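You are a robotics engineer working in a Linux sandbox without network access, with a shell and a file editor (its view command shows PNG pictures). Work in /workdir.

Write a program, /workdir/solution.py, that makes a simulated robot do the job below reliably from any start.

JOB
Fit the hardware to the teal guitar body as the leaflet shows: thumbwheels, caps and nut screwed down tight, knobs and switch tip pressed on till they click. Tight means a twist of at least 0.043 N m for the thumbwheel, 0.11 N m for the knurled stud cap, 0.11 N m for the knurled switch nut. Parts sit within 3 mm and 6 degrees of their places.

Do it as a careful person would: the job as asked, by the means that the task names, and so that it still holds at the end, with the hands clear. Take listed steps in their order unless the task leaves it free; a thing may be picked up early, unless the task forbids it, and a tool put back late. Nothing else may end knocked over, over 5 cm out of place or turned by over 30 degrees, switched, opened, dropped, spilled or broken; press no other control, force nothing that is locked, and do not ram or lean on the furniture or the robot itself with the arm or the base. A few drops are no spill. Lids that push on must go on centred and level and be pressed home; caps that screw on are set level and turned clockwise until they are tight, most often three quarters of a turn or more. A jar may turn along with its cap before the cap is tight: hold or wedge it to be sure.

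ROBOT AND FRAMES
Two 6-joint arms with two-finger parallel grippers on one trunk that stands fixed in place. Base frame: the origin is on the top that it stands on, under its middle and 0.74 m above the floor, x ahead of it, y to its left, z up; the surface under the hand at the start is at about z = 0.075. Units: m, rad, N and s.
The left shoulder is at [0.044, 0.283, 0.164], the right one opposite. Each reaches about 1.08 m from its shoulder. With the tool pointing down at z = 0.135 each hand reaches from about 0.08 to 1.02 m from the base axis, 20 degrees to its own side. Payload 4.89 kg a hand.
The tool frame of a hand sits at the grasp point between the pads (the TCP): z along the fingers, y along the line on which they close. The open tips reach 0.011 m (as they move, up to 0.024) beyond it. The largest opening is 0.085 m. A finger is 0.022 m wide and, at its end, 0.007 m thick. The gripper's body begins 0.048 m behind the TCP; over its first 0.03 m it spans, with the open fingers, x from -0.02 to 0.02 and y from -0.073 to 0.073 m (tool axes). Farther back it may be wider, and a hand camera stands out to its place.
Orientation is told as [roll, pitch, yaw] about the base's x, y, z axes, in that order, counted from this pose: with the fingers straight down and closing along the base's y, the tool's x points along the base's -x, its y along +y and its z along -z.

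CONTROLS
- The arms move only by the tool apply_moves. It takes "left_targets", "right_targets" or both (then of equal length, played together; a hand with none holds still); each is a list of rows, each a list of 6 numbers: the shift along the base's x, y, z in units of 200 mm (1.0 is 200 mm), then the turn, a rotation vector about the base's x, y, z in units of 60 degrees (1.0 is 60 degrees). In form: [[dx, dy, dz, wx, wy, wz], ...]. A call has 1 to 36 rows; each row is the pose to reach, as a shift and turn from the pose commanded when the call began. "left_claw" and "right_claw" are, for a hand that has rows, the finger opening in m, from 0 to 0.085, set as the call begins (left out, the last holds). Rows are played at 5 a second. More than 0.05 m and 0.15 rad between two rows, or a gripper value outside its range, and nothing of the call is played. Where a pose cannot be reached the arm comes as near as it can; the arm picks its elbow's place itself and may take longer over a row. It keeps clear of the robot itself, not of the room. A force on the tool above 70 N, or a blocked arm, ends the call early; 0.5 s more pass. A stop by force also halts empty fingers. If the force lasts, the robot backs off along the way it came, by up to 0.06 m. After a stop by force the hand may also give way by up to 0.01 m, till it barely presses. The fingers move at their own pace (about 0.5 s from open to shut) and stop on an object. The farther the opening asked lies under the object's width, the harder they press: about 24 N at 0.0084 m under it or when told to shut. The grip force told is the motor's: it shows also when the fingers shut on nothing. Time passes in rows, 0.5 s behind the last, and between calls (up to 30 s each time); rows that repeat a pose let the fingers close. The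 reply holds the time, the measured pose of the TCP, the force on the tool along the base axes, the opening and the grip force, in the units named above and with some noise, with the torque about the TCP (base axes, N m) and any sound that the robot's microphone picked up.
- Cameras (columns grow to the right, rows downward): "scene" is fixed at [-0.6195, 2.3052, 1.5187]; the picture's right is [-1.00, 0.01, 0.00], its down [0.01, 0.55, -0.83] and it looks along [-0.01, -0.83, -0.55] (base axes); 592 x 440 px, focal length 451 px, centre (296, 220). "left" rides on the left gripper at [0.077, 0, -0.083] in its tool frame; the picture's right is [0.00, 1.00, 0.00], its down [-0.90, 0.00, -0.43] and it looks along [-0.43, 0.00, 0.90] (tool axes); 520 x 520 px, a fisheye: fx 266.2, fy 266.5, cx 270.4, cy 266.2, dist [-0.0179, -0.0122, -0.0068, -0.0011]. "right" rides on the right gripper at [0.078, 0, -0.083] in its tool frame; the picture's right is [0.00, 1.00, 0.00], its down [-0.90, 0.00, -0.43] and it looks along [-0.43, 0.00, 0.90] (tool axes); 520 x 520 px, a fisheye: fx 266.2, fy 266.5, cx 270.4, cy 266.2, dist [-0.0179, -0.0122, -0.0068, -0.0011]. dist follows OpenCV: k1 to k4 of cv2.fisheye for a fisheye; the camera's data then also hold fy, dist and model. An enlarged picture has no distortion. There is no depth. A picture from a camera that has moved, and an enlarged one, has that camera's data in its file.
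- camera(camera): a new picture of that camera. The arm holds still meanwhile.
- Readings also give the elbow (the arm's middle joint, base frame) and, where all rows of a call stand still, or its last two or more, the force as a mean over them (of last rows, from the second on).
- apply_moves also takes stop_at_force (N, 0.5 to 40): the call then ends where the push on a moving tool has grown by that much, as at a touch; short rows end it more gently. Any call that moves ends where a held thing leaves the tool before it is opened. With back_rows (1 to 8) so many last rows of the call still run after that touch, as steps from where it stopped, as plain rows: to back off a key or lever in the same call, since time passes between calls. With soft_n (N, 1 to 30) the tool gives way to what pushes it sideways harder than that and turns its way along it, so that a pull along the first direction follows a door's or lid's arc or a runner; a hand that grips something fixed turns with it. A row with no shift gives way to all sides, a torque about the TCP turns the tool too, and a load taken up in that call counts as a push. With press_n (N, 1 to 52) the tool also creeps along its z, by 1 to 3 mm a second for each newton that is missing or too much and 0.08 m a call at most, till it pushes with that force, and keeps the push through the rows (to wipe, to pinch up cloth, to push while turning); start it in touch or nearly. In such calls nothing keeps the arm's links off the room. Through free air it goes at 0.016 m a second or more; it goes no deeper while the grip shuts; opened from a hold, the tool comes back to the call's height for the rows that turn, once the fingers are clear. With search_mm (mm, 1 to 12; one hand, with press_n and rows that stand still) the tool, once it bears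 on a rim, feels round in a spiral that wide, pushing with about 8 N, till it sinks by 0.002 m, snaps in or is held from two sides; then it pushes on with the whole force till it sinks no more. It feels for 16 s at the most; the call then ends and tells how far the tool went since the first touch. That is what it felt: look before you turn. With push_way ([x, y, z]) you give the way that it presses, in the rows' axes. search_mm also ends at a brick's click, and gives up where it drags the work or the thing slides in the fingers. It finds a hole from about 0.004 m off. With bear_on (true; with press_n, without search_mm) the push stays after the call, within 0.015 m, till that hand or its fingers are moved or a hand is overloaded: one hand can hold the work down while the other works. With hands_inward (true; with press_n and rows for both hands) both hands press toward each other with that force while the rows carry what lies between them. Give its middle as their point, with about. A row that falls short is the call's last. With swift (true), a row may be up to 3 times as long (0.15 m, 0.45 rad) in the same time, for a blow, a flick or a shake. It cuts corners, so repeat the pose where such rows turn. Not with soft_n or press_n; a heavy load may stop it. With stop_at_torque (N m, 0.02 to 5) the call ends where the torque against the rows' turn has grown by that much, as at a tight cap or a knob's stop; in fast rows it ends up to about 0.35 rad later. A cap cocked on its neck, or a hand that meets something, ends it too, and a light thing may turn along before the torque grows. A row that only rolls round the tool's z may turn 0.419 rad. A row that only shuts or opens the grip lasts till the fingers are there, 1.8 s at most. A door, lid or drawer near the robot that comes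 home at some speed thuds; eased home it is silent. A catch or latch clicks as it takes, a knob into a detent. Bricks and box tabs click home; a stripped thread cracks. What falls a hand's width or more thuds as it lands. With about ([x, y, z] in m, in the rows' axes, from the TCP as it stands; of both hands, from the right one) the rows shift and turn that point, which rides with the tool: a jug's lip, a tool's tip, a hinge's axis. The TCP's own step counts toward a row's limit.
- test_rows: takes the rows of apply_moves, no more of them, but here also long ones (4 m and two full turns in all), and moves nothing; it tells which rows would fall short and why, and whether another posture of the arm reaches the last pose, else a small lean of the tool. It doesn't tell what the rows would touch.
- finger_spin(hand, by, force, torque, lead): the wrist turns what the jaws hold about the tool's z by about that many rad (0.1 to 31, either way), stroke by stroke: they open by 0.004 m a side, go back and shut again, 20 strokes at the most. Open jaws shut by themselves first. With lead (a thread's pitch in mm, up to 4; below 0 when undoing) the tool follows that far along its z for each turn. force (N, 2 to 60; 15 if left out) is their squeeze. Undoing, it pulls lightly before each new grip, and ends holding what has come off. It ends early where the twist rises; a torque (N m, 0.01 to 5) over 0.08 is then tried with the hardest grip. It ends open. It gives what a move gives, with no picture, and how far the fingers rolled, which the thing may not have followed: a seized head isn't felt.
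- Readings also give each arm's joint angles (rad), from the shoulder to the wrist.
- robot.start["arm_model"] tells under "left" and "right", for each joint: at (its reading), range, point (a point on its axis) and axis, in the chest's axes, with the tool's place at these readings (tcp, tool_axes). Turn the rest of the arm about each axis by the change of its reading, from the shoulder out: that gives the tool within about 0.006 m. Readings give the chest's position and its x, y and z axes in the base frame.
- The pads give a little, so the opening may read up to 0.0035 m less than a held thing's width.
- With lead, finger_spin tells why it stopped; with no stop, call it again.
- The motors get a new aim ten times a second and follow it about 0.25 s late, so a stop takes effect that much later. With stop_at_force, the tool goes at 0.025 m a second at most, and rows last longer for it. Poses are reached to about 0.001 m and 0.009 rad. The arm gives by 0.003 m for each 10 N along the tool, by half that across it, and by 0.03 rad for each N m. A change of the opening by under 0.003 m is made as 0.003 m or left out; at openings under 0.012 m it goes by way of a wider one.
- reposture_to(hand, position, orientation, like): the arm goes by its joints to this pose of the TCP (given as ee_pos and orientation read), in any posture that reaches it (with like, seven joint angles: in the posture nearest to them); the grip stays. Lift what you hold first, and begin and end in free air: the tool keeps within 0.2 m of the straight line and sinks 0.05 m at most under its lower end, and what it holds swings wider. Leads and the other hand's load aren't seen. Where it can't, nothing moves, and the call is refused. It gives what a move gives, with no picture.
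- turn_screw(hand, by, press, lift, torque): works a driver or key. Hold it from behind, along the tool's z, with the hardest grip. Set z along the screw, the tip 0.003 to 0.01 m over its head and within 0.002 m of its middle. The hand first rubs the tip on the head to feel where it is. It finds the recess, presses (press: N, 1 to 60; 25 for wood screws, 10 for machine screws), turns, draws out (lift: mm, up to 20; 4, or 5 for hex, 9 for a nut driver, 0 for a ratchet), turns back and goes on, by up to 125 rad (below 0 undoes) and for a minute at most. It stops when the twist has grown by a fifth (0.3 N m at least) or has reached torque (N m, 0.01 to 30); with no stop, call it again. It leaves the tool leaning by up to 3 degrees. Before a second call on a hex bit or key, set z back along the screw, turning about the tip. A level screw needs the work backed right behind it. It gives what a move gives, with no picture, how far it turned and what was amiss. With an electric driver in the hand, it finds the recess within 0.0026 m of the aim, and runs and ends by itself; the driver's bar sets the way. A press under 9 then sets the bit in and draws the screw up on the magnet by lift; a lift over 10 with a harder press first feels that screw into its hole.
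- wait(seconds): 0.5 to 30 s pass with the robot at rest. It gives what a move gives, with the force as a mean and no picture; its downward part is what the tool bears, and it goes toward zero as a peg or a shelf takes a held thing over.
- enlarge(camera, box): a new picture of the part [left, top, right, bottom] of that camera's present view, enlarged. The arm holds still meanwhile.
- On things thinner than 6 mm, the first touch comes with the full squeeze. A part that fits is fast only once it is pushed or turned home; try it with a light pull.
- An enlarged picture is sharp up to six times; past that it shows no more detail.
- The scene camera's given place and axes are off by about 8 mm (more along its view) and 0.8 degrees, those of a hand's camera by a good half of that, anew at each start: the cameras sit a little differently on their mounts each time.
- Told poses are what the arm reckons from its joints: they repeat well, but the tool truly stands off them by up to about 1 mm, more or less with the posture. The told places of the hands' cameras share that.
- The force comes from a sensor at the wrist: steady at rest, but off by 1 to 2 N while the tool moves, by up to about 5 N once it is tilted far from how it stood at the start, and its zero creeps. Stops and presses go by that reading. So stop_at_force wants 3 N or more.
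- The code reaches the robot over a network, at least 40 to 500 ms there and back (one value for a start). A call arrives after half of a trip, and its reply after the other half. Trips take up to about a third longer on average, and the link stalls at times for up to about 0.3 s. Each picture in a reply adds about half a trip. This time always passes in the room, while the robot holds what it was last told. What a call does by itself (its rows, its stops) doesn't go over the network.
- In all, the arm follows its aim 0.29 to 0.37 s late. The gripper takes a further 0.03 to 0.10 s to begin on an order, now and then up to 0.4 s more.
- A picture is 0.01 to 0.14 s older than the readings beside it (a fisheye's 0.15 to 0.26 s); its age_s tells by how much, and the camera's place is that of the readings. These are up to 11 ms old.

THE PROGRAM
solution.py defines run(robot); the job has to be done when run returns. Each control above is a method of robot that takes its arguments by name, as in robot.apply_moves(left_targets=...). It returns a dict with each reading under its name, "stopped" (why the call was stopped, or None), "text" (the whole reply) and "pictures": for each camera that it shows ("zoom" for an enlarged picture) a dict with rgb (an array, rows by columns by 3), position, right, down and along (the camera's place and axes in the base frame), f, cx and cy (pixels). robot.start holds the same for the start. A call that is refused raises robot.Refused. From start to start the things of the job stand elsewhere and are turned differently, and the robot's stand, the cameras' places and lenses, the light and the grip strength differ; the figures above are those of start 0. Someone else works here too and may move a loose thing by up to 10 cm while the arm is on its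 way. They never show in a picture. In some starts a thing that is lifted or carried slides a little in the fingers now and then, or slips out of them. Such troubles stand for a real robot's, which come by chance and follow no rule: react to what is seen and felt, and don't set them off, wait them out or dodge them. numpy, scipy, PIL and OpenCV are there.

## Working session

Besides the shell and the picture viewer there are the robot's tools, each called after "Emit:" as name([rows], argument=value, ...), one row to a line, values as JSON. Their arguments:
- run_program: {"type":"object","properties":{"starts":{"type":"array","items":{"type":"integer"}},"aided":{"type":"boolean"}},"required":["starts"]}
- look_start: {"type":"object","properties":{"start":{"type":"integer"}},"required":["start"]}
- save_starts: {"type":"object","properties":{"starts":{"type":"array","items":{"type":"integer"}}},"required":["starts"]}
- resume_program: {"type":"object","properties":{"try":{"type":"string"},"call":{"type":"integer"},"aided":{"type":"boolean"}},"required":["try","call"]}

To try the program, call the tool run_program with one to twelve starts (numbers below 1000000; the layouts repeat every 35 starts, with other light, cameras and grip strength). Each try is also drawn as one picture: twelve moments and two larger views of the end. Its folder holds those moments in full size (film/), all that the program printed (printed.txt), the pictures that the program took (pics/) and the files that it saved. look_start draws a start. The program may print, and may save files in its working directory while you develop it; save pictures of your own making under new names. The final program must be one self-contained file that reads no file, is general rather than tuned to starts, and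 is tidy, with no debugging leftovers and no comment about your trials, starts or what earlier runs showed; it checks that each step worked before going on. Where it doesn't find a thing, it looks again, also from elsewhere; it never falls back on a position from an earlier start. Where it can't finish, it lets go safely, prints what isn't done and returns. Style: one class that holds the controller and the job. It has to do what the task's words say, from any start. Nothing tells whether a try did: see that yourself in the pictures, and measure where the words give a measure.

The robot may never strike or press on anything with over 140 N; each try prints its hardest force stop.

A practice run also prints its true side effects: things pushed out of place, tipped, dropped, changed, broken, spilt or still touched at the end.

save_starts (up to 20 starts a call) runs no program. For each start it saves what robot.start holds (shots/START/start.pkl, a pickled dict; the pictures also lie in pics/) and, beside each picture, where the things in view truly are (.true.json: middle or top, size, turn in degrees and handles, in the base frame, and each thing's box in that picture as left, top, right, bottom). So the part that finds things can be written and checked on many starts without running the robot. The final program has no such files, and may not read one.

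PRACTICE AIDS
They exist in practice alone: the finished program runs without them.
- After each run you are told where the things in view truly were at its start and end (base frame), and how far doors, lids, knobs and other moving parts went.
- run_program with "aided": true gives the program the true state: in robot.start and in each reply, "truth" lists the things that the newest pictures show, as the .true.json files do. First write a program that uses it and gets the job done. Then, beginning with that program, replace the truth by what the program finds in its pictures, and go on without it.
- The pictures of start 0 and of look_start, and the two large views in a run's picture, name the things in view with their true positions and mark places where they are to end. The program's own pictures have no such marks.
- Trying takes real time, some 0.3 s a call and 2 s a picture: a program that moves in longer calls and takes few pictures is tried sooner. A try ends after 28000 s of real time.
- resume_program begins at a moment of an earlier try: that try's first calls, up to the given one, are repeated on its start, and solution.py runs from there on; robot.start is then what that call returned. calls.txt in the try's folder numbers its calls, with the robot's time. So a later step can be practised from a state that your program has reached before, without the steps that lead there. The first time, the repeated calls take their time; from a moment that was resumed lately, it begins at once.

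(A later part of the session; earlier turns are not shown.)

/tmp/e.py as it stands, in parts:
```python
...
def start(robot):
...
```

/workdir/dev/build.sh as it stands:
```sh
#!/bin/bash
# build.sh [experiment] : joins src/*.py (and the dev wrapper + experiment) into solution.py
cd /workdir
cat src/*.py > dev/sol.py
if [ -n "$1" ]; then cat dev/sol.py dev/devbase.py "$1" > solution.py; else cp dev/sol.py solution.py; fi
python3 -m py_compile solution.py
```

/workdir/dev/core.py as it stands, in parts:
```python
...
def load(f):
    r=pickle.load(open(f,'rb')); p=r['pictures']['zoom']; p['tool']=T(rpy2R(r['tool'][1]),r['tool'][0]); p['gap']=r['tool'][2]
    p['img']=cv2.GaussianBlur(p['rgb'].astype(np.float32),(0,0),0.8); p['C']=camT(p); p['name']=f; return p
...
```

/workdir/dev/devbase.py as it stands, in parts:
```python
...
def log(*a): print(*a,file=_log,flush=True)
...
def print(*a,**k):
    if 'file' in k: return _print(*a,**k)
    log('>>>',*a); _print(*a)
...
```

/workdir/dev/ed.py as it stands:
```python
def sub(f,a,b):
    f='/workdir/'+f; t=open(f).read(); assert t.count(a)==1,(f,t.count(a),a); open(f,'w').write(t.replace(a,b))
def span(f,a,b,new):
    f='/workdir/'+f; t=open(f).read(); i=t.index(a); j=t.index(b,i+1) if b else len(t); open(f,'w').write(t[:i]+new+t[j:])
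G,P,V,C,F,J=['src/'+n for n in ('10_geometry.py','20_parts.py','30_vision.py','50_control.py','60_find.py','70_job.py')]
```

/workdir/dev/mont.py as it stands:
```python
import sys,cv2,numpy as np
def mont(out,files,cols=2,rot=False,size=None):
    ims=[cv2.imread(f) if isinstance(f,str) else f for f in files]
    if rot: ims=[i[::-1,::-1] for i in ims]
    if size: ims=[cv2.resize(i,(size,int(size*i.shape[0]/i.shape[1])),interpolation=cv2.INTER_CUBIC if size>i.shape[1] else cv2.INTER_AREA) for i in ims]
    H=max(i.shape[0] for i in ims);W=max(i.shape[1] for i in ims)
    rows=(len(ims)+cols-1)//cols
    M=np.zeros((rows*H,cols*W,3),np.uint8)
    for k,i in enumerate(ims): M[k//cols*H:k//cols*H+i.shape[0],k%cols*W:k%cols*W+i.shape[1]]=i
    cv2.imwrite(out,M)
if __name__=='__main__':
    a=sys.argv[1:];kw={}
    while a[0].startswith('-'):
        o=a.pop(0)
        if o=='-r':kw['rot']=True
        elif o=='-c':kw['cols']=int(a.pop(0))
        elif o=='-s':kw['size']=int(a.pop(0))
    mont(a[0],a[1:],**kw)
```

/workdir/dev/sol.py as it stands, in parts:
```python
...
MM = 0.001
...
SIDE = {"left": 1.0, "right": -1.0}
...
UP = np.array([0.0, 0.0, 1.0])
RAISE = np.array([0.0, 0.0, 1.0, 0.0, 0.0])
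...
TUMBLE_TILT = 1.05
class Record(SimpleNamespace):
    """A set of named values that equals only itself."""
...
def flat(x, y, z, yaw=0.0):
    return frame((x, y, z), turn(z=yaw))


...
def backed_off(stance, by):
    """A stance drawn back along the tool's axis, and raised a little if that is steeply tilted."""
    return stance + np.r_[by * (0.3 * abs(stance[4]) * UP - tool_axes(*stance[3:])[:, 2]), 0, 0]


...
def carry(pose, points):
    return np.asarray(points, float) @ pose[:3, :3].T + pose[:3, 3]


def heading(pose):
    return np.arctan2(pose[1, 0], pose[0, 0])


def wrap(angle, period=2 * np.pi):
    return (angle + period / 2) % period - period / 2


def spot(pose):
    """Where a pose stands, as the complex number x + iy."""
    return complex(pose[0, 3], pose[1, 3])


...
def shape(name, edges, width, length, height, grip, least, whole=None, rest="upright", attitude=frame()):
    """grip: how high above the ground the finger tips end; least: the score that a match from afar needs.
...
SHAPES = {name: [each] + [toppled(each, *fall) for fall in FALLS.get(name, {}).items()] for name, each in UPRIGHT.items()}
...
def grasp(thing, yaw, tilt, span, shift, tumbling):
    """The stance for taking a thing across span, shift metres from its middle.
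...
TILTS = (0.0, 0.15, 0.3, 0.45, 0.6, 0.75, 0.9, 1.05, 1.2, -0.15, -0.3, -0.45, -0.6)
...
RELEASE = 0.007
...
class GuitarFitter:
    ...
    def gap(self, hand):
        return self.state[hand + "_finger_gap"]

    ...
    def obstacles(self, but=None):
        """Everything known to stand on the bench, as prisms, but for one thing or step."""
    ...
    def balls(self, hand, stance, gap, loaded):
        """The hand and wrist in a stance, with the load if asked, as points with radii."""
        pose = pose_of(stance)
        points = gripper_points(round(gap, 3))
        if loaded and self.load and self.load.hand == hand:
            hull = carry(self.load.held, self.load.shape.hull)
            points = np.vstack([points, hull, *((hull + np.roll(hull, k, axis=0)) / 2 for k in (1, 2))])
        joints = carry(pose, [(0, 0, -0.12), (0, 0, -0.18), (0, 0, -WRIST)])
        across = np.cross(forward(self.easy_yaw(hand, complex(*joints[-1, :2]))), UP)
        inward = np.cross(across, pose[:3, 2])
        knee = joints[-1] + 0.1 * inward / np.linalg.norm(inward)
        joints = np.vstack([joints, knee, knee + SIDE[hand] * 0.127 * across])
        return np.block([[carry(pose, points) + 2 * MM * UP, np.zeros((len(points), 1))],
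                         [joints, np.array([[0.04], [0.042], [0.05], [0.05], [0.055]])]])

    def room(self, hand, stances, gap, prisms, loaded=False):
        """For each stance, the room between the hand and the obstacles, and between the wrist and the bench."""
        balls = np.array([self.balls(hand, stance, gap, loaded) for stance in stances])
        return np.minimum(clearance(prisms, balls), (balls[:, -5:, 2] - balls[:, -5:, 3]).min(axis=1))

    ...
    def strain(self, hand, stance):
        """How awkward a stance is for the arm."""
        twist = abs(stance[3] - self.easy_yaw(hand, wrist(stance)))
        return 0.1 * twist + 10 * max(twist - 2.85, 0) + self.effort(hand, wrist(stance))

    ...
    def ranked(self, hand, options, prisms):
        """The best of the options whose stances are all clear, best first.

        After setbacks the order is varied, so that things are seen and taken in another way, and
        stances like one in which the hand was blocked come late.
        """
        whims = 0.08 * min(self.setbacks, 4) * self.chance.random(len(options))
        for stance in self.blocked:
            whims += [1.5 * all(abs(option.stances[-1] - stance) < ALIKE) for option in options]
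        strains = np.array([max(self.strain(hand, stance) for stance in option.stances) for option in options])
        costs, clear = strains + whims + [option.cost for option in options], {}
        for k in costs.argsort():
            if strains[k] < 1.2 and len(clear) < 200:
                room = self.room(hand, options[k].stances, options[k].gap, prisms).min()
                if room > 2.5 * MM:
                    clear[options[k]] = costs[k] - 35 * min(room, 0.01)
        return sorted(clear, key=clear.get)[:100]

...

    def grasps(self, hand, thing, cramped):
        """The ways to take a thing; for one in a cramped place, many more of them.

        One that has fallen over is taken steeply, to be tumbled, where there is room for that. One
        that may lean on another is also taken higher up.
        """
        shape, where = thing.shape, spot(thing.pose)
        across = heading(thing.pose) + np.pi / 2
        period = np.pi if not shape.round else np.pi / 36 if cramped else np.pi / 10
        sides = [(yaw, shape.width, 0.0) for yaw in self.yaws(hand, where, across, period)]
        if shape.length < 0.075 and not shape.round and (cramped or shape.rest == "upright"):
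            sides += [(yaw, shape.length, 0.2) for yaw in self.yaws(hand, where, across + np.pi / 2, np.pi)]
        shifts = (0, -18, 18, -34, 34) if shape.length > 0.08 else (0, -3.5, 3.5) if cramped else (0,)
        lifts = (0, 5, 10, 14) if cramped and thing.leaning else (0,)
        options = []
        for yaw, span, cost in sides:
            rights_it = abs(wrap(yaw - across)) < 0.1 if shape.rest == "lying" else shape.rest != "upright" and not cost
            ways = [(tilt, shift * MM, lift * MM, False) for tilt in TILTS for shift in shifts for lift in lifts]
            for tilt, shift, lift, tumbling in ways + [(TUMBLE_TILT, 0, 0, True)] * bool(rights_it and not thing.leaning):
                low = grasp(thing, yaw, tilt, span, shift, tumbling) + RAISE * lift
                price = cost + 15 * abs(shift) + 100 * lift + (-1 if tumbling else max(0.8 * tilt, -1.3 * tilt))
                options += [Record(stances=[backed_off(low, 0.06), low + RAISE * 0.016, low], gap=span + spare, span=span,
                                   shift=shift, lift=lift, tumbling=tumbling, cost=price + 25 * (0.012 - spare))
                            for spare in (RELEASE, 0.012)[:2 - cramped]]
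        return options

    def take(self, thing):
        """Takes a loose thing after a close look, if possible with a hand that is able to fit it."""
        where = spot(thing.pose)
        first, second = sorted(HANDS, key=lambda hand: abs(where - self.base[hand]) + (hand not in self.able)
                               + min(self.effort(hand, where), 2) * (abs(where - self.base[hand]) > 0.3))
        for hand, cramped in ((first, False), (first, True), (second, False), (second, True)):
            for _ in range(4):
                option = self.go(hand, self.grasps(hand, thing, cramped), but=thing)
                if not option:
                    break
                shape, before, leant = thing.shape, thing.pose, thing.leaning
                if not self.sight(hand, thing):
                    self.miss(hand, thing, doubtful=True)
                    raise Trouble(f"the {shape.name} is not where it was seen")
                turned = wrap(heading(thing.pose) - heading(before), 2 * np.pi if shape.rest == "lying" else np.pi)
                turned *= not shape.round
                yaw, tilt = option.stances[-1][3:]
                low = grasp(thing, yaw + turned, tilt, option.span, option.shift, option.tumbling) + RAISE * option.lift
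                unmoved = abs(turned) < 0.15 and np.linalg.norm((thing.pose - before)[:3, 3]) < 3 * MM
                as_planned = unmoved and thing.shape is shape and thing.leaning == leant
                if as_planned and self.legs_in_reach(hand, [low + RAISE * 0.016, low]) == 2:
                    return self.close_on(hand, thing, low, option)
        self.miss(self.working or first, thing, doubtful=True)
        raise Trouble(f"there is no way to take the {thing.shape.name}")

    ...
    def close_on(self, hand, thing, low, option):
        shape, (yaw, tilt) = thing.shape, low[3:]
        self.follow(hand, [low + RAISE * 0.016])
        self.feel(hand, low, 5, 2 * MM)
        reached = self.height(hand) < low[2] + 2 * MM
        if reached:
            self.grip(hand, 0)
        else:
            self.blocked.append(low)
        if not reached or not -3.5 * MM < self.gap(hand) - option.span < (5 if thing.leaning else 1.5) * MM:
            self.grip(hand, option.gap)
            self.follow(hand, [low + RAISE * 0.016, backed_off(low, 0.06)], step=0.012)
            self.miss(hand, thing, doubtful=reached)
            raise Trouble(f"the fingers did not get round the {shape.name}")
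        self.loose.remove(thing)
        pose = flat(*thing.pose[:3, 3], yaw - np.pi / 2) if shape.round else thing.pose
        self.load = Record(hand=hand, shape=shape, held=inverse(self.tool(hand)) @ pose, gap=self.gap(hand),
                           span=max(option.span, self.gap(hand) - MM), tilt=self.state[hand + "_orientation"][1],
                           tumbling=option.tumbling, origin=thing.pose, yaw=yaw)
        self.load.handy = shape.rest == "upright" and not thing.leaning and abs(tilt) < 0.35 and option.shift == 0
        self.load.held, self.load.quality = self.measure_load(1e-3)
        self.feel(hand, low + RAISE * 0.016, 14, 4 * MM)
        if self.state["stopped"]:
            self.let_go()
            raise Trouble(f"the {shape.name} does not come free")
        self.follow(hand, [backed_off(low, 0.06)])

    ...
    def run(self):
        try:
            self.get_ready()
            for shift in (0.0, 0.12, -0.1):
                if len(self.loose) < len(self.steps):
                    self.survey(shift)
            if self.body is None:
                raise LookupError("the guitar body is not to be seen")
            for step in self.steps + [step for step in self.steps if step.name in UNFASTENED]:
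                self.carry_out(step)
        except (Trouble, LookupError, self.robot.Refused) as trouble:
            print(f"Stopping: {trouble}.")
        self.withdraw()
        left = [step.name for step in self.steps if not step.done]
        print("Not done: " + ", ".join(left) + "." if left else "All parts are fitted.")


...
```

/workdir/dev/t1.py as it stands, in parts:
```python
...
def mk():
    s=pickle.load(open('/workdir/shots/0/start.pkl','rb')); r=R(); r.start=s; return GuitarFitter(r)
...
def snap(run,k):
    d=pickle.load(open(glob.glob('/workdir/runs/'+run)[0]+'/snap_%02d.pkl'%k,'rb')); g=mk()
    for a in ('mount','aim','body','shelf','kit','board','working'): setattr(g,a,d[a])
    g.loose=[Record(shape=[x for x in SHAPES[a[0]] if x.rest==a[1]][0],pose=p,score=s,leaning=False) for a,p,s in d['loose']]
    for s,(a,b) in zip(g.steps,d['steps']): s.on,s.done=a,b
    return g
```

View /workdir/pics/m.png

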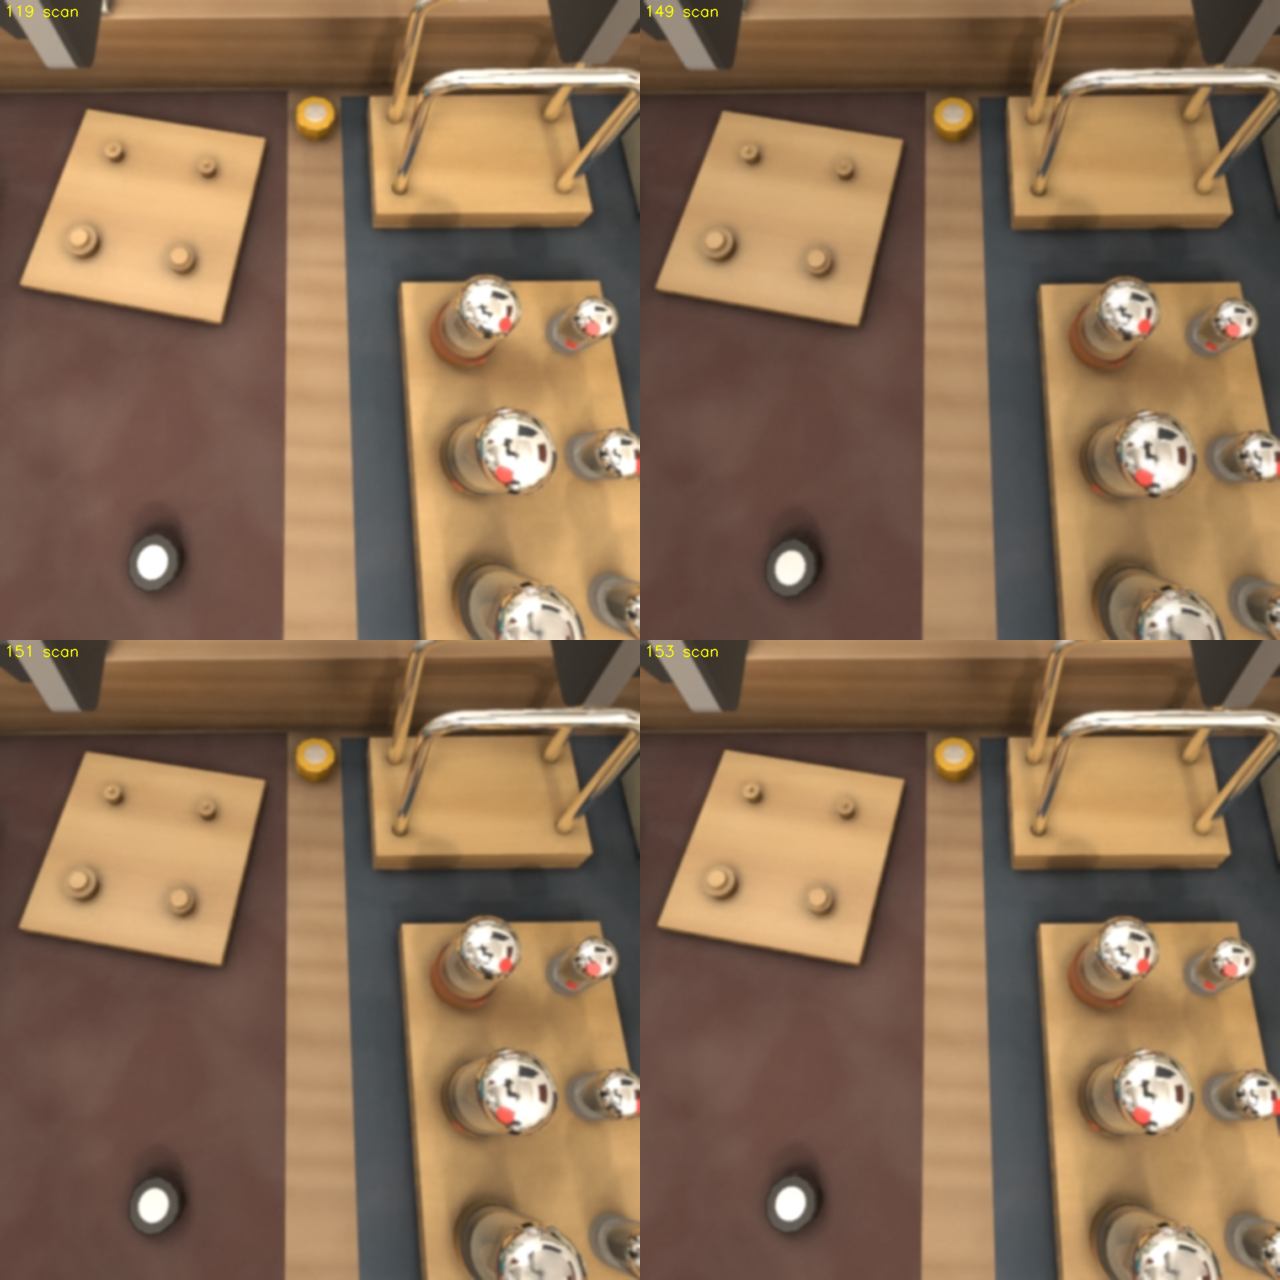

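```bash
cd /workdir/dev && cat t1.py | head -40; cat > q3.py <<'E'
from vw import *
from t1 import *
import time
d=pickle.load(open('/workdir/runs/030_start37/snap_14.pkl','rb'))
g=mk()
for k in ('body','shelf','kit','board','base'): setattr(g,k,d[k])
g.loose=[Record(shape=[x for x in SHAPES[k[0]] if x.rest==k[1]][0],pose=p,score=s,leaning=False) for k,p,s in d['loose']]
for s,(a,b) in zip(g.steps,d['steps']): s.on,s.done=a,b
t=[t for t in g.loose if t.shape.name=='gold knob'][0]; print(t.pose[:3,3],g.kit,g.shelf)
O=g.grasps('right',t,True); P=g.obstacles(t)
R=np.array([g.room('right',o.stances,o.gap,P).min() for o in O])
for k in np.argsort(-R)[:10]:
    o=O[k]; per=[g.room('right',o.stances,o.gap,[p]).min() for p in P]; j=int(np.argmin(per))
    print(np.round(o.stances[-1],3),'shift',o.shift,'room %.1f'%(R[k]*1000),'strain %.2f'%max(g.strain('right',s) for s in o.stances),'by',j,np.round(P[j][0].mean(),3),round(P[j][1],3),np.round(g.room('right',o.stances,o.gap,P)*1000,1))
E
python3 q3.py
```

```text
from vw import *
import time
class R: pass
def mk():
    s=pickle.load(open('/workdir/shots/0/start.pkl','rb')); r=R(); r.start=s; return GuitarFitter(r)
if __name__=='__main__':
  for s in (1,2,3,4,5,6,7,8,9,11,14,16):
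    run=f'/workdir/runs/012_start{s}'; V=views(run)[6:]; T=pickle.load(open(run+'/all.pkl','rb'))
    g=mk(); t0=time.time(); ok=g.find_body(V)
    if not ok: print(s,'no body'); continue
    g.shelf=shelf_front(V,g.outline().real.max()-.01); g.kit=kit_corner(V,g.shelf,g.outline().imag.min()-.02); g.take_stock(V,False)
    o=[]
    for t in g.loose:
        m=[u for u in T if abs(complex(*u['centre'][:2])-spot(t.pose))<.005 and all(w in u['name'] for w in t.shape.name.split())]
        o.append('%s%s%.2f'%(''.join(w[0] for w in t.shape.name.split()),'' if m else '!',t.score))
    print(s,(g.body[:2,3]*1000).round(),'shelf %.3f'%(g.shelf-g.body[0,3]),'kit',(g.kit-g.body[:2,3]).round(3) if g.kit is not None else None,len(g.loose),' '.join(o),'%.0fs'%(time.time()-t0))
def snap(run,k):
    d=pickle.load(open(glob.glob('/workdir/runs/'+run)[0]+'/snap_%02d.pkl'%k,'rb')); g=mk()
    for a in ('mount','aim','body','shelf','kit','board','working'): setattr(g,a,d[a])
    g.loose=[Record(shape=[x for x in SHAPES[a[0]] if x.rest==a[1]][0],pose=p,score=s,leaning=False) for a,p,s in d['loose']]
    for s,(a,b) in zip(g.steps,d['steps']): s.on,s.done=a,b
    return g
[ 0.6  -0.36  0.  ] [ 0.29 -0.38] 0.6258661091554492
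[ 0.59 -0.35  0.03  2.27  1.05] shift 0.0 room 1.4 strain 0.20 by 15 (0.503-0.283j) 0.021 [30.   1.6  1.4]
[ 0.59 -0.35  0.03  2.18  1.05] shift -0.0035 room 1.1 strain 0.19 by 3 (1.313+0j) 0.075 [30.   3.4  1.1]
[ 0.59 -0.35  0.03  2.18  0.9 ] shift -0.0035 room 0.5 strain 0.20 by 3 (1.313+0j) 0.075 [30.   1.2  0.5]
[ 0.59 -0.35  0.03  2.27  1.05] shift -0.0035 room 0.2 strain 0.20 by 15 (0.503-0.283j) 0.021 [30.   3.9  0.2]
[ 0.6  -0.36  0.03 -1.4  -0.6 ] shift -0.0035 room 0.0 strain 0.16 by 3 (1.313+0j) 0.075 [0. 0. 0.]
[ 0.6  -0.36  0.03 -1.4  -0.15] shift 0.0035 room 0.0 strain 0.13 by 3 (1.313+0j) 0.075 [0.5 0.  0. ]
[ 0.6  -0.36  0.03 -1.4  -0.3 ] shift 0.0 room 0.0 strain 0.14 by 3 (1.313+0j) 0.075 [0. 0. 0.]
[ 0.6  -0.36  0.03  0.35  0.15] shift 0.0 room 0.0 strain 0.05 by 3 (1.313+0j) 0.075 [0. 0. 0.]
[ 0.6  -0.35  0.03 -1.4  -0.3 ] shift 0.0035 room 0.0 strain 0.14 by 3 (1.313+0j) 0.075 [0.1 0.  0. ]
[ 0.6  -0.36  0.03 -1.4  -0.45] shift 0.0 room 0.0 strain 0.15 by 3 (1.313+0j) 0.075 [0. 0. 0.]
```

```bash
cd /workdir/dev && cat > c1.py <<'E'
# coverage of grasp planning near obstacles
from vw import *
from t1 import snap
import sys
from multiprocessing import Pool
def best_room(g,t,need):
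    P=g.obstacles(t); best=-1
    for hand in ('right','left')[::1 if t.pose[1,3]<0 else -1][:1]:
        for cramped in (False,True):
            O=g.grasps(hand,t,cramped); rng=np.random.default_rng(0); 
            for k in rng.permutation(len(O)):
                o=O[k]
                if max(g.strain(hand,s) for s in o.stances)>=1.2: continue
                r=g.room(hand,o.stances[-1:],o.gap,P).min()
                if r>best: best=max(best,min(r,g.room(hand,o.stances[:-1],o.gap,P).min()))
                if best>need: return best
    return best
def work(a):
    name,rest,x,y,yaw=a; g=snap('030_start37',14); g.loose=[]
    if len(sys.argv)>1 and sys.argv[1]=='noboard': g.board=None
    t=Record(shape=[s for s in SHAPES[name] if s.rest==rest][0],pose=flat(x,y,0,yaw),score=1,leaning=False); g.loose=[t]
    return best_room(g,t,.0025)
if __name__=='__main__':
    cv2.setNumThreads(1); p=Pool(2)
    for name,rest,r,yaws in (('gold knob','upright',.0125,[0]),('stud cap','upright',.008,[0]),('switch tip','lying',.0075,[0,.4,.8,1.2,1.57,2,2.4,2.8])):
        for yaw in yaws:
            pts=[(.626-r-.015-dx,-.395+r+.015+dy) for dx,dy in ((0,0),(.01,0),(0,.01),(.01,.01),(.025,0),(0,.025))]
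            print(name,yaw,np.round(np.array(p.map(work,[(name,rest,x,y,yaw) for x,y in pts]))*1000,1),flush=True)
E
time python3 c1.py; time python3 c1.py noboard
```

```text
gold knob 0 [3.  3.1 3.5 3.2 3.4 3. ]
stud cap 0 [2.4 3.2 0.5 2.6 3.2 2.4]
switch tip 0 [0. 0. 0. 0. 0. 0.]
switch tip 0.4 [0. 0. 0. 0. 4. 0.]
switch tip 0.8 [0. 0. 0. 0. 0. 0.]
switch tip 1.2 [0. 0. 0. 0. 0. 0.]
switch tip 1.57 [0. 0. 0. 0. 0. 0.]
switch tip 2 [0.  0.  0.  0.  2.3 0. ]
switch tip 2.4 [0. 0. 0. 0. 0. 0.]
switch tip 2.8 [0. 0. 0. 0. 0. 0.]
gold knob 0 [3.  3.4 3.5 3.2 3.1 4.5]
stud cap 0 [2.4 3.2 2.4 5.7 3.2 2.9]
switch tip 0 [0. 0. 0. 0. 0. 0.]
switch tip 0.4 [0.  0.  0.  0.  4.5 0. ]
switch tip 0.8 [0.  0.  0.  0.  0.  4.3]
switch tip 1.2 [0. 0. 0. 0. 0. 0.]
switch tip 1.57 [0. 0. 0. 0. 0. 0.]
switch tip 2 [0.  0.  0.  0.  4.4 0. ]
switch tip 2.4 [0.  0.  0.  0.  0.  2.9]
switch tip 2.8 [0. 0. 0. 0. 0. 0.]
real	0m49.203s
user	1m22.863s
sys	0m0.152s

real	0m34.862s
user	1m0.134s
sys	0m0.140s
```

```bash
cd /workdir && for s in 9 13; do echo "--- $s"; grep -B9 -A3 ">>> Trying" runs/030_start$s/log.txt | cut -c1-250; done
```

```text
--- 9
    {'stop_at_force': 4} goal [448.8 115.3  83.9] c292 t864 [448.6 115.6  87.7] [-0.002, 0.003, 0.003] F [0.2, -0.1, 0.8] Tz 0.01 gap 0.0 g22 | stopped in row 23 (left hand): force
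  gauge saddle bridge 4N foot 8.4
== STEP 4 stud cap call 293 t866
  go right [ 376.7 -266.6   27.2] y0.00 t0.00 gap 28 room 30.0 tests 2 cpu 0.9 
  sight v50 stud cap upright True [ 376.8 -266.4    0. ] r[ 0.  0. -0.] d [0.1 0.1] q ['0.94']
    {'stop_at_force': 5} goal [ 376.8 -266.4   27.2] c304 t885 [ 376.5 -266.8   27.4] [-0.002, -0.002, 0.0] F [0.7, 0.0, -0.5] Tz 0.01 gap 28.4 g0 | 
     shut goal [ 376.8 -266.4   27.2] c305 t887 [ 376.6 -266.8   27.4] [-0.002, -0.004, 0.0] F [0.4, 0.0, -0.2] Tz 0.0 gap 0.0 g22 | 
stock v52 shelf 0.6260026633247842 kit [ 0.29 -0.38] board [ 540.5 -308.4]
    pickup ring [383 374   0] 0.89; black pickup [364 478   0] 0.78; pickup ring [229 321   0] 0.86; silver pickup [574 348   0] 0.74; switch plate [ 504 -283   17] 0.95; gold knob [ 113 -215    0] 0.91; gold knob [ 172 -311    0] 0.91; black knob [ 
>>> Trying again: the fingers did not get round the stud cap.
  go right [ 378.1 -201.8   27.2] y0.31 t0.00 gap 28 room 30.0 tests 1 cpu 0.9 
  sight v53 stud cap upright True [ 378.4 -200.9    0. ] r[ 0.  0. -0.] d [0.3 0.9] q ['0.91']
    {'stop_at_force': 5} goal [ 378.4 -200.9   27.2] c323 t918 [ 378.1 -201.1   26.3] [-0.002, 0.002, 0.311] F [0.0, -0.5, 0.2] Tz 0.01 gap 28.1 g0 | 
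--- 13
  gauge stud cap 4N foot 11.9
== STEP 5 stud cap call 468 t1231
  go left NONE tests 1 cpu 1.9 
  go left NONE tests 0 cpu 9.9 
  go right NONE tests 0 cpu 1.8 
  go right NONE tests 0 cpu 9.4 
body True [348.5  15.1  41.9] r[ -0.1   0.1 -89.9] q0.85
stock v84 shelf 0.5257000028509459 kit [ 0.17 -0.43] board [ 373.5 -300.3]
    black pickup [434 293   0] 0.79; pickup ring [127  79   0] 0.88; pickup ring [305 400   0] 0.88; silver pickup [423 419   0] 0.74; gold knob [ 226 -312    0] 0.94; switch plate [ 344 -267   17] 0.95; gold knob [ 176 -336    0] 0.92; black knob [ 
>>> Trying again: there is no way to take the stud cap.
  peer left (0.007988264206321646,) v91
  peer right (0.007988264206321646,) v96
body True [348.7  14.9  42.5] r[  0.1   0.3 -89.9] q0.80
--
  gauge black pickup 4N foot -12.6
== STEP 8 pickup ring call 684 t1754
  go left [127.4  78.8  22. ] y-1.99 t0.00 gap 58 room 9.7 tests 1 cpu 0.7 
  sight v119 pickup ring upright True [128.7  79.5   0. ] r[  0.    0.  155.7] d [1.2 0.7] q ['1.00']
    {'stop_at_force': 5} goal [128.7  79.5  22. ] c691 t1765 [128.8  79.   26.8] [0.004, 0.0, -1.998] F [0.0, -0.4, 0.8] Tz 0.03 gap 58.1 g0 | stopped in row 9 (left hand): force
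  peer left () v122
body True [348.5  17.4  41.8] r[  0.    0.1 -90.3] q0.82
stock v122 shelf 0.5257000028509459 kit [ 0.17 -0.43] board [ 373.  -299.1]
    pickup ring [304 400   0] 0.87; pickup ring [143  21   0] 0.84; gold knob [ 227 -311    0] 0.94; switch plate [ 345 -268   17] 0.96; gold knob [ 177 -337    0] 0.92; black knob [ 141 -137    0] 0.86; black knob [ 170 -261    0] 0.73; switch tip/l
>>> Trying again: the fingers did not get round the pickup ring.
  go left [305.3 397.5  23.4] y-1.43 t0.15 gap 58 room 7.8 tests 1 cpu 1.0 
  sight v123 pickup ring upright True [305.8 400.6   0. ] r[0.  0.  8.7] d [0.9 0.2] q ['1.00']
    {'stop_at_force': 5} goal [306.3 397.7  23.4] c713 t1801 [306.3 397.5  23.6] [0.0, 0.15, -1.422] F [0.1, -0.4, 0.4] Tz 0.04 gap 58.1 g0 | 
--
    {'stop_at_force': 14} goal [ 460.5 -268.1   42.3] c873 t2254 [ 460.3 -268.    42.5] [-0.004, -0.15, -0.949] F [0.8, 1.8, -1.8] Tz -0.04 gap 9.9 g27 | 
  put_down
  go right [ 463.  -320.6   22.3] y2.74 t1.05 gap 17 room 5.2 tests 2 cpu 5.6 ["right hand would fall short: row 32 (row 32: the arm would meet the robot's body; short by 0.006 m and 0.0 rad; no clear posture reaches the last pose from here; it does 
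    {'stop_at_force': 3.5} goal [ 476.3 -326.4   24.1] c880 t2272 [ 476.  -326.7   25.9] [-0.002, -0.153, -0.424] F [0.5, 1.8, -0.3] Tz -0.03 gap 9.9 g27 | stopped in row 19 (right hand): force
  go right [ 463.  -320.6   22.3] y2.74 t1.05 gap 22 room 5.2 tests 1 cpu 0.3 
  sight v150 switch tip lying True [ 481.4 -325.3    0. ] r[ 0.   0.  65.9] d [1.4 2.5] q ['0.82', '1.00', '0.70']
    {'stop_at_force': 5} goal [ 464.5 -317.8   22.3] c890 t2290 [ 464.5 -318.    27.9] [0.005, 1.045, 2.728] F [1.1, 0.0, 0.0] Tz -0.07 gap 22.0 g0 | the right forearm leant on something, up to 77 N hardest press of base, trunk or arm so far: 76 N st
stock v152 shelf 0.5257000028509459 kit [ 0.17 -0.43] board [ 373.4 -299.6]
    gold knob [ 227 -311    0] 0.95; gold knob [ 176 -336    0] 0.92; black knob [ 141 -137    0] 0.86; black knob [ 170 -261    0] 0.73; switch tip/lying [ 482 -325    0] 0.85
>>> Trying again: the fingers did not get round the switch tip.
  go right [ 479.3 -323.4   26.3] y-0.52 t-0.15 gap 22 room 5.3 tests 1 cpu 0.2 
  sight v153 switch tip lying True [ 480.9 -324.9    0. ] r[ 0.   0.  65.7] d [-1.1  0.1] q ['0.70', '0.99', '0.64']
    {'stop_at_force': 5} goal [ 478.  -323.6   26.3] c909 t2318 [ 477.8 -323.6   27.1] [-0.003, -0.152, -0.421] F [0.5, 2.5, -1.3] Tz -0.06 gap 21.7 g0 | hardest press of base, trunk or arm so far: 76 N stops so far: 1
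```

```bash
cd /workdir && grep -h -i -E "leant|hardest press" runs/0[23]*/log.txt | sed 's/.*| //' | sort | uniq -c | sort -rn | head; grep -l -i "leant" runs/*/log.txt; grep -n "leant" runs/*/log.txt | cut -c1-330; sed -n 888,892p runs/030_start13/calls.txt | cut -c1-300; python3 - <<'E'
import pickle,numpy as np
np.set_printoptions(precision=4,suppress=True)
s=pickle.load(open('/workdir/shots/13/start.pkl','rb'))
for k,v in s['arm_model']['right'].items(): print(k,np.array(v))
print([k for k in s])
E
```

```text
     43 hardest press of base, trunk or arm so far: 76 N stops so far: 1
     28 hardest press of base, trunk or arm so far: 78 N stops so far: 1
      5 hardest press of base, trunk or arm so far: 76 N stops so far: 1 stopped in row 19 (right hand): force
      2 hardest press of base, trunk or arm so far: 78 N stops so far: 1 stopped in row 26 (left hand): force
      2 hardest press of base, trunk or arm so far: 78 N stops so far: 1 stopped in row 20 (left hand): force
      2 hardest press of base, trunk or arm so far: 76 N stops so far: 1 stopped in row 26 (left hand): force
      2 hardest press of base, trunk or arm so far: 76 N stops so far: 1 stopped in row 25 (left hand): force
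      2 hardest press of base, trunk or arm so far: 76 N stops so far: 1 stopped in row 23 (left hand): force
      2 hardest press of base, trunk or arm so far: 76 N stops so far: 1 stopped in row 20 (right hand): force
      2 hardest press of base, trunk or arm so far: 76 N stops so far: 1 stopped in row 17 (left hand): force
runs/028_start17/log.txt
runs/030_start13/log.txt
runs/028_start17/log.txt:380:    {'stop_at_force': 5} goal [521.4 464.3  25.4] c805 t1529 [522.1 463.6  44.1] [0.012, 1.05, -2.48] F [0.0, 1.9, -0.8] Tz -0.18 gap 48.0 g0 | the left forearm leant on something, up to 78 N hardest press of base, trunk or arm so far: 78 N stops so far: 1 stopped in row 9 (left hand): the arm was bl
runs/030_start13/log.txt:390:    {'stop_at_force': 5} goal [ 464.5 -317.8   22.3] c890 t2290 [ 464.5 -318.    27.9] [0.005, 1.045, 2.728] F [1.1, 0.0, 0.0] Tz -0.07 gap 22.0 g0 | the right forearm leant on something, up to 77 N hardest press of base, trunk or arm so far: 76 N stops so far: 1 stopped in row 8 (right hand): the ar
888 2285.8 s test_rows
889 2287.5 s apply_moves
890 2289.6 s apply_moves
891 2290.9 s apply_moves
892 2293.6 s apply_moves
at [-0.1215 -0.1164  0.      1.8624  1.7446  1.5696 -0.1189]
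range [[-2.9671  2.9671]
 [-1.6581  1.9548]
 [ 0.      0.    ]
 [ 0.0349  2.8623]
 [-1.1519  4.7648]
 [-2.9671  2.9671]
 [-3.0543  3.0543]]
point [[ 0.06   -0.42    0.    ]
 [ 0.0767 -0.283   0.    ]
 [ 0.0767 -0.283   0.    ]
 [ 0.0118 -0.4071  0.4222]
 [ 0.395  -0.4538  0.3538]
 [ 0.4104 -0.3278  0.3538]
 [ 0.5095 -0.3398  0.2537]]
axis [[ 0.      0.      1.    ]
 [ 0.1212  0.9926  0.    ]
 [ 0.      0.      0.    ]
 [ 0.1212  0.9926  0.    ]
 [-0.1212 -0.9926  0.    ]
 [-0.9926  0.1212  0.0013]
 [-0.0012  0.0014 -1.    ]]
slides [False False False False False False False]
tcp [ 0.5093 -0.3396  0.1117]
tool_axes [[-1.      0.0026  0.0012]
 [ 0.0026  1.      0.0014]
 [-0.0012  0.0014 -1.    ]]
['stopped', 'text', 'time', 'left_ee_pos', 'left_orientation', 'left_wrist_force', 'left_ft_torque', 'left_finger_gap', 'left_grasp_force', 'left_joint angles', 'left_elbow', 'right_ee_pos', 'right_orientation', 'right_wrist_force', 'right_ft_torque', 'right_finger_gap', 'right_grasp_force', 'right_joint angles', 'right_elbow', 'chest position', 'chest axes', 'pictures', 'arm_model']
```

```bash
cd /workdir/dev && cat > k1.py <<'E'
from vw import *
from t1 import mk
g=mk(); R=[]
for f in sorted(glob.glob('/workdir/runs/0[123]*/log.txt')):
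    hand=None
    for n,l in enumerate(open(f)):
        m=re.match(r'  go (left|right) ',l)
        if m: hand=m[1]
        m=re.search(r'goal \[(.*?)\] c\d+ t\d+ \[(.*?)\] \[(.*?)\] F',l)
        if m and hand:
            goal=np.array(m[1].split(),float)/1000; p=np.array(m[2].split(),float)/1000; o=np.array(m[3].split(','),float)
            if abs(o[1])<.5: continue
            b=g.balls(hand,np.r_[p,o[2],o[1]],.02,False)[-1]
            R.append((b[2],f[14:26],n,hand,np.round(b[:2],3),'LEANT' if 'leant' in l else '',round(goal[2]-p[2],4)))
R.sort(key=lambda r:r[0])
for r in R[:22]: print('%.4f'%r[0],*r[1:])
E
python3 k1.py; sed -n 368,380p ../runs/028_start17/log.txt | cut -c1-420
```

```text
0.0684 030_start13/ 389 right [ 0.24 -0.37] LEANT -0.0056
0.0742 019_start5/l 490 right [ 0.1  -0.22]  0.0001
0.0742 019_start5/l 491 right [ 0.1  -0.22]  0.0001
0.0808 028_start17/ 379 left [0.28 0.45] LEANT -0.0187
0.0821 017_start2/l 248 right [ 0.41 -0.33]  0.0005
0.0822 017_start2/l 247 right [ 0.41 -0.33]  0.0004
0.0902 019_start5/l 493 right [ 0.1  -0.22]  0.0001
0.0983 017_start2/l 250 right [ 0.41 -0.33]  0.0003
0.1007 021_start16/ 341 right [ 0.22 -0.16]  -0.0003
0.1007 021_start16/ 342 right [ 0.22 -0.16]  -0.0003
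0.1166 021_start16/ 344 right [ 0.22 -0.16]  0.0
0.1237 019_start5/l 535 right [ 0.33 -0.21]  0.0003
0.1237 019_start5/l 534 right [ 0.33 -0.21]  0.0003
0.1248 019_start5/l 435 right [ 0.3  -0.16]  -0.0002
0.1249 019_start5/l 436 right [ 0.3  -0.16]  -0.0003
0.1302 018_start14/ 128 right [ 0.41 -0.34]  0.0001
0.1303 018_start14/ 127 right [ 0.41 -0.34]  0.0
0.1402 019_start5/l 537 right [ 0.32 -0.21]  -0.0002
0.1403 019_start5/l 438 right [ 0.3  -0.16]  0.0003
0.1406 021_start16/ 382 left [0.49 0.13]  0.0
0.1406 021_start16/ 383 left [0.49 0.13]  0.0
0.1461 018_start14/ 130 right [ 0.41 -0.34]  0.0001
  go left [519.  463.5  25.8] y0.66 t-0.52 gap 43 room 30.0 tests 1 cpu 1.3 
    {'stop_at_force': 3.5} goal [519.  463.5  23.8] c782 t1478 [520.  463.3  25.3] [-0.004, -0.522, 0.662] F [0.2, 1.5, 1.2] Tz -0.04 gap 36.0 g43 | stopped in row 20 (left hand): force
SABOTAGE flip done
stock v130 shelf 0.6259701757507831 kit [ 0.29 -0.38] board [ 543.2 -265.2]
    pickup ring [216 171   0] 0.81; pickup ring [421 411   0] 0.80; black pickup/flipped [530 470   0] 0.66; saddle bridge [338 320   0] 0.60; gold knob [ 384 -230    0] 0.94; switch plate [ 503 -246   17] 0.95; gold knob [ 200 -337    0] 0.89; black knob [ 381 -276    0] 0.83; black knob [ 434 -338    0] 0.82; stud cap [ 276 -271    0] 0.97; stud cap [151 -81   0] 0.94; switch nut [ 523 -303   17] 0.95; thumbwheel [
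>>> Trying again: flipped.
  go left [530.8 470.3  27.3] y0.66 t0.00 gap 48 room 30.0 tests 1 cpu 0.3 
  sight v131 black pickup flipped True [530.4 471.1   0. ] r[  0.    0.  128.5] d [-0.4  0.8] q ['0.46', '0.49', '0.59', '0.73', '0.94', '0.98', '0.69', '0.72']
     truth [0.531, 0.472, 0.013] tilt 180 yaw -52.0
  go left [521.9 464.4  25.4] y-2.47 t1.05 gap 48 room 6.0 tests 1 cpu 0.3 
  sight v132 black pickup flipped True [530.  470.8   0. ] r[  0.    0.  127.1] d [-0.4 -0.4] q ['0.46', '0.52', '0.94', '0.66']
     truth [0.531, 0.472, 0.013] tilt 180 yaw -52.0
    {'stop_at_force': 5} goal [521.4 464.3  25.4] c805 t1529 [522.1 463.6  44.1] [0.012, 1.05, -2.48] F [0.0, 1.9, -0.8] Tz -0.18 gap 48.0 g0 | the left forearm leant on something, up to 78 N hardest press of base, trunk or arm so far: 78 N stops so far: 1 stopped in row 9 (left hand): the arm was blocked (forearm on something outside); the commanded pose is now the measured one
```

```bash
cd /workdir && grep -E "^stock" -A1 runs/030_start13/log.txt | head -12 | grep -o -E "stock v[0-9]+|stud cap \[[^]]*\] [0-9.]+" | tr '\n' ';'; echo; sed -n "/== STEP 5/,/== STEP 6/p" runs/030_start13/log.txt | cut -c1-200 | sed -n 8,32p; grep -B8 ">>> Trying again: the thumbwheel has" runs/030_start37/log.txt | cut -c1-220
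```

```text
stock v16;stud cap [ 373 -390    0] 0.96;stock v28;stud cap [ 373 -390    0] 0.95;stock v40;stud cap [ 373 -389    0] 0.97;stud cap [214  17   0] 0.61;stock v84;
    black pickup [434 293   0] 0.79; pickup ring [127  79   0] 0.88; pickup ring [305 400   0] 0.88; silver pickup [423 419   0] 0.74; gold knob [ 226 -312    0] 0.94; switch plate [ 344 -267   17] 0.
>>> Trying again: there is no way to take the stud cap.
  peer left (0.007988264206321646,) v91
  peer right (0.007988264206321646,) v96
body True [348.7  14.9  42.5] r[  0.1   0.3 -89.9] q0.80
stock v96 shelf 0.5257000028509459 kit [ 0.17 -0.43] board [ 373.  -299.1]
    pickup ring [127  78   0] 0.88; black pickup [434 292   0] 0.78; pickup ring [304 400   0] 0.87; silver pickup [422 418   0] 0.71; gold knob [ 227 -311    0] 0.94; switch plate [ 345 -268   17] 0.
  go right [  37.  -250.5   29.6] y1.26 t0.45 gap 28 room 30.0 tests 2 cpu 0.7 ["right hand would fall short: row 8, 9 (row 8: the arm would meet the robot's body; short by 0.024 m and 0.0 rad; no cle
  sight v97 stud cap upright True [  34.8 -255.2    0. ] r[0. 0. 0.] d [-0.9 -0.7] q ['1.00']
    {'stop_at_force': 5} goal [  36.1 -251.2   29.6] c541 t1373 [  36.3 -251.4   30. ] [0.002, 0.45, 1.262] F [1.0, 2.9, 0.5] Tz 0.03 gap 28.1 g0 | 
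     shut goal [  36.1 -251.2   29.6] c542 t1375 [  36.3 -251.4   29.9] [0.002, 0.45, 1.262] F [0.8, 2.8, 0.0] Tz 0.03 gap 15.6 g27 | 
  held v98 [-9.4  0.1 28.7] d [ 0.2  0.1 -0. ] r[-0. -0.  0.] q0.69
    {'stop_at_force': 14} goal [  36.1 -251.2   45.6] c544 t1377 [  36.3 -251.4   45.2] [0.002, 0.45, 1.262] F [1.1, 2.7, -0.2] Tz -0.02 gap 15.6 g27 | 
  put_down
  go right [ 259.  -229.4   29.9] y0.21 t0.45 gap 23 room 20.2 tests 1 cpu 2.6 
    {'stop_at_force': 3.5} goal [ 259.  -229.4   27.9] c550 t1392 [ 258.9 -229.4   29.9] [-0.002, 0.45, 0.208] F [1.5, 4.0, 0.2] Tz 0.26 gap 15.6 g26 | stopped in row 19 (right hand): force
  go right [ 255.  -230.1   27.2] y0.52 t0.00 gap 28 room 21.0 tests 1 cpu 0.9 
  sight v99 stud cap upright True [ 254.7 -230.4    0. ] r[  0.    0.  -78.3] d [-0.3 -0.3] q ['1.00']
    {'stop_at_force': 5} goal [ 254.7 -230.4   27.2] c559 t1406 [ 254.5 -230.4   27.7] [-0.002, 0.003, 0.52] F [0.0, 2.3, -1.3] Tz 0.0 gap 28.1 g0 | 
     shut goal [ 254.7 -230.4   27.2] c560 t1407 [ 254.5 -230.4   27.8] [-0.002, 0.003, 0.52] F [0.0, 2.5, -1.1] Tz -0.01 gap 16.0 g27 | 
  held v100 [-0.4  0.  27.8] d [-0.1  0.2 -0. ] r[-0.  0. -0.] q1.00
    {'stop_at_force': 14} goal [ 254.7 -230.4   43.2] c562 t1409 [ 254.7 -230.4   43.4] [-0.002, 0.003, 0.52] F [0.4, 3.0, -2.6] Tz -0.01 gap 16.0 g27 | 
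  go right [389.2 114.7  87.3] y0.81 t0.00 gap 23 room 6.2 tests 1 cpu 0.1 
  held v101 [-0.5 -0.  27.8] d [ 0.1  0.  -0. ] r[-0.  0. -0.] q0.94
  site v102 [389.8 114.5  42. ] r[  0.    0.  -89.9] d [ 0.4 -0.5] coarse [-0.1 -1. ] q0.82
     shut goal [ 560.4 -295.9   40.6] c72 t112 [ 560.6 -295.7   40.7] [-0.002, 0.0, 0.0] F [0.5, 0.2, 0.1] Tz 0.0 gap 17.6 g26 | 
  held v18 [-0.5 -0.2 23.3] d [-0.   0.7 -0. ] r[-0.  0. -0.] q0.96
    {'stop_at_force': 14} goal [ 560.4 -295.9   56.6] c74 t114 [ 560.6 -295.9   56.4] [-0.002, 0.0, 0.0] F [-0.5, -0.2, -0.5] Tz -0.03 gap 17.6 g26 | 
  go right [412.4 115.9  74.3] y0.78 t0.00 gap 25 room 8.3 tests 1 cpu 0.1 
  held v19 [-2.9 -0.1 23.3] d [-0.1  2.5  0. ] r[ 0. -0. -0.] q0.87
  put_down
  go right [279.6  20.8  24.7] y1.05 t0.00 gap 25 room 15.8 tests 1 cpu 1.1 
    {'stop_at_force': 3.5} goal [279.6  20.8  22.7] c84 t135 [279.9  20.9  24.5] [0.002, 0.001, 1.047] F [-0.2, 0.0, 0.4] Tz -0.01 gap 17.2 g26 | stopped in row 18 (right hand): force
>>> Trying again: the thumbwheel has to be taken anew.
```

```bash
cd /workdir/dev && cat > p2.py <<'E'
from ed import *
span(C,'        joints = np.vstack([joints, knee,','    def room(','''        joints = np.vstack([joints, knee, knee + SIDE[hand] * 0.127 * across])
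        radii = np.array([0.04, 0.042, 0.05, 0.05, 0.055]) + (knee[2] < 0.19) * np.array([0, 0, 0, 0.012, 0.022])
        return np.block([[carry(pose, points) + 2 * MM * UP, np.zeros((len(points), 1))], [joints, radii[:, None]]])

''')
sub(C,'''        """The hand and wrist in a stance, with the load if asked, as points with radii."""''','''        """The hand, wrist and forearm's end in a stance, with the load if asked, as points with radii."""''')
sub(C,'''                if room > 2.5 * MM:''','''                if room > (2.5 if self.setbacks < 3 else 1) * MM:''')
span(J,'    def grasps(','    def take(','''    def grasps(self, hand, thing, cramped):
        """The ways to take a thing; for one in a cramped place, many more of them, also higher up.

        One that has fallen over is taken steeply, to be tumbled, where there is room for that.
        """
        shape, across = thing.shape, heading(thing.pose) + np.pi / 2
        lengthwise = shape.length < 0.075 and (cramped or shape.rest == "upright")
        period = np.pi / (36 if cramped and shape.length < 0.03 else 10 if shape.round else 1 + lengthwise)
        shifts = (0, -18, 18, -34, 34) if shape.length > 0.08 else (0, -3.5, 3.5) if cramped else (0,)
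        lifts = (0,) if not cramped else (0, 5, 10, 14) if thing.leaning else (0, 0.3 * (shape.height - shape.grip) / MM)
        options = []
        for yaw in self.yaws(hand, spot(thing.pose), across, period):
            skew = 0 if shape.round else wrap(yaw - across)
            span = shape.width * abs(np.cos(skew)) + shape.length * abs(np.sin(skew))
            cost = 0.2 * abs(np.sin(skew)) + 0.6 * abs(np.sin(2 * skew)) ** 0.5
            rights_it = abs(skew) < 0.01 if shape.rest == "lying" else shape.rest != "upright" and cost < 0.01
            ways = [(tilt, shift * MM, lift * MM, False) for tilt in TILTS for shift in shifts for lift in lifts]
            for tilt, shift, lift, tumbling in ways + [(TUMBLE_TILT, 0, 0, True)] * bool(rights_it and not thing.leaning):
                low = grasp(thing, yaw, tilt, span, shift, tumbling) + RAISE * lift
                price = cost + 15 * abs(shift) + 100 * lift + (-1 if tumbling else max(0.8 * tilt, -1.3 * tilt))
                options += [Record(stances=[backed_off(low, 0.06), low + RAISE * 0.016, low], gap=span + spare, span=span,
                                   shift=shift, lift=lift, tumbling=tumbling, cost=price + 25 * (0.012 - spare))
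                            for spare in (RELEASE, 0.012)[:2 - cramped]]
        return options

''')
sub(J,'''        if not reached or not -3.5 * MM < self.gap(hand) - option.span < (5 if thing.leaning else 1.5) * MM:''','''        narrowest, widest = min(option.span, shape.width) - 3.5 * MM, option.span + (5 if thing.leaning else 1.5) * MM
        if not reached or not narrowest < self.gap(hand) < widest:''')
sub(J,'''        self.load.handy = shape.rest == "upright" and not thing.leaning and abs(tilt) < 0.35 and option.shift == 0
''','''        self.load.handy = shape.rest == "upright" and abs(tilt) < 0.35 and not (thing.leaning or option.shift or option.lift)
''')
sub(J,'for shift in (0.0, 0.12, -0.1):\n                if len','for shift in (0.0, 0.03, 0.12, -0.1):\n                if len')
E
python3 p2.py && ./build.sh && time python3 c1.py && python3 q3.py | head -5
```

```text
gold knob 0 [0.  1.2 0.6 3.1 2.8 3. ]
stud cap 0 [0.  0.  0.  0.  3.8 2.4]
switch tip 0 [0.  0.  0.  0.  3.3 1.5]
switch tip 0.4 [0.  0.  0.  1.8 4.  0. ]
switch tip 0.8 [0.  0.  0.  0.  4.4 0.2]
switch tip 1.2 [0.  0.  0.  0.4 3.3 1.2]
switch tip 1.57 [0.  0.  0.  0.  3.3 1.2]
switch tip 2 [0.  0.  0.  0.  2.8 1.5]
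switch tip 2.4 [0.  0.  0.  2.  3.2 0. ]
switch tip 2.8 [0.  0.  0.  0.  3.9 1.1]
[ 0.6  -0.36  0.  ] [ 0.29 -0.38] 0.6258661091554492
[ 0.6  -0.36  0.03 -2.18 -0.15] shift -0.0035 room 0.0 strain 0.21 by 3 (1.313+0j) 0.075 [0. 0. 0.]
[ 0.6  -0.36  0.03  1.05  0.15] shift 0.0035 room 0.0 strain 0.11 by 3 (1.313+0j) 0.075 [0. 0. 0.]
[ 0.6  -0.36  0.03  1.05  0.15] shift -0.0035 room 0.0 strain 0.11 by 3 (1.313+0j) 0.075 [0. 0. 0.]
[ 0.6  -0.35  0.03 -1.57 -0.6 ] shift 0.0035 room 0.0 strain 0.18 by 3 (1.313+0j) 0.075 [0. 0. 0.]
real	7m0.262s
user	12m14.422s
sys	0m0.203s
```

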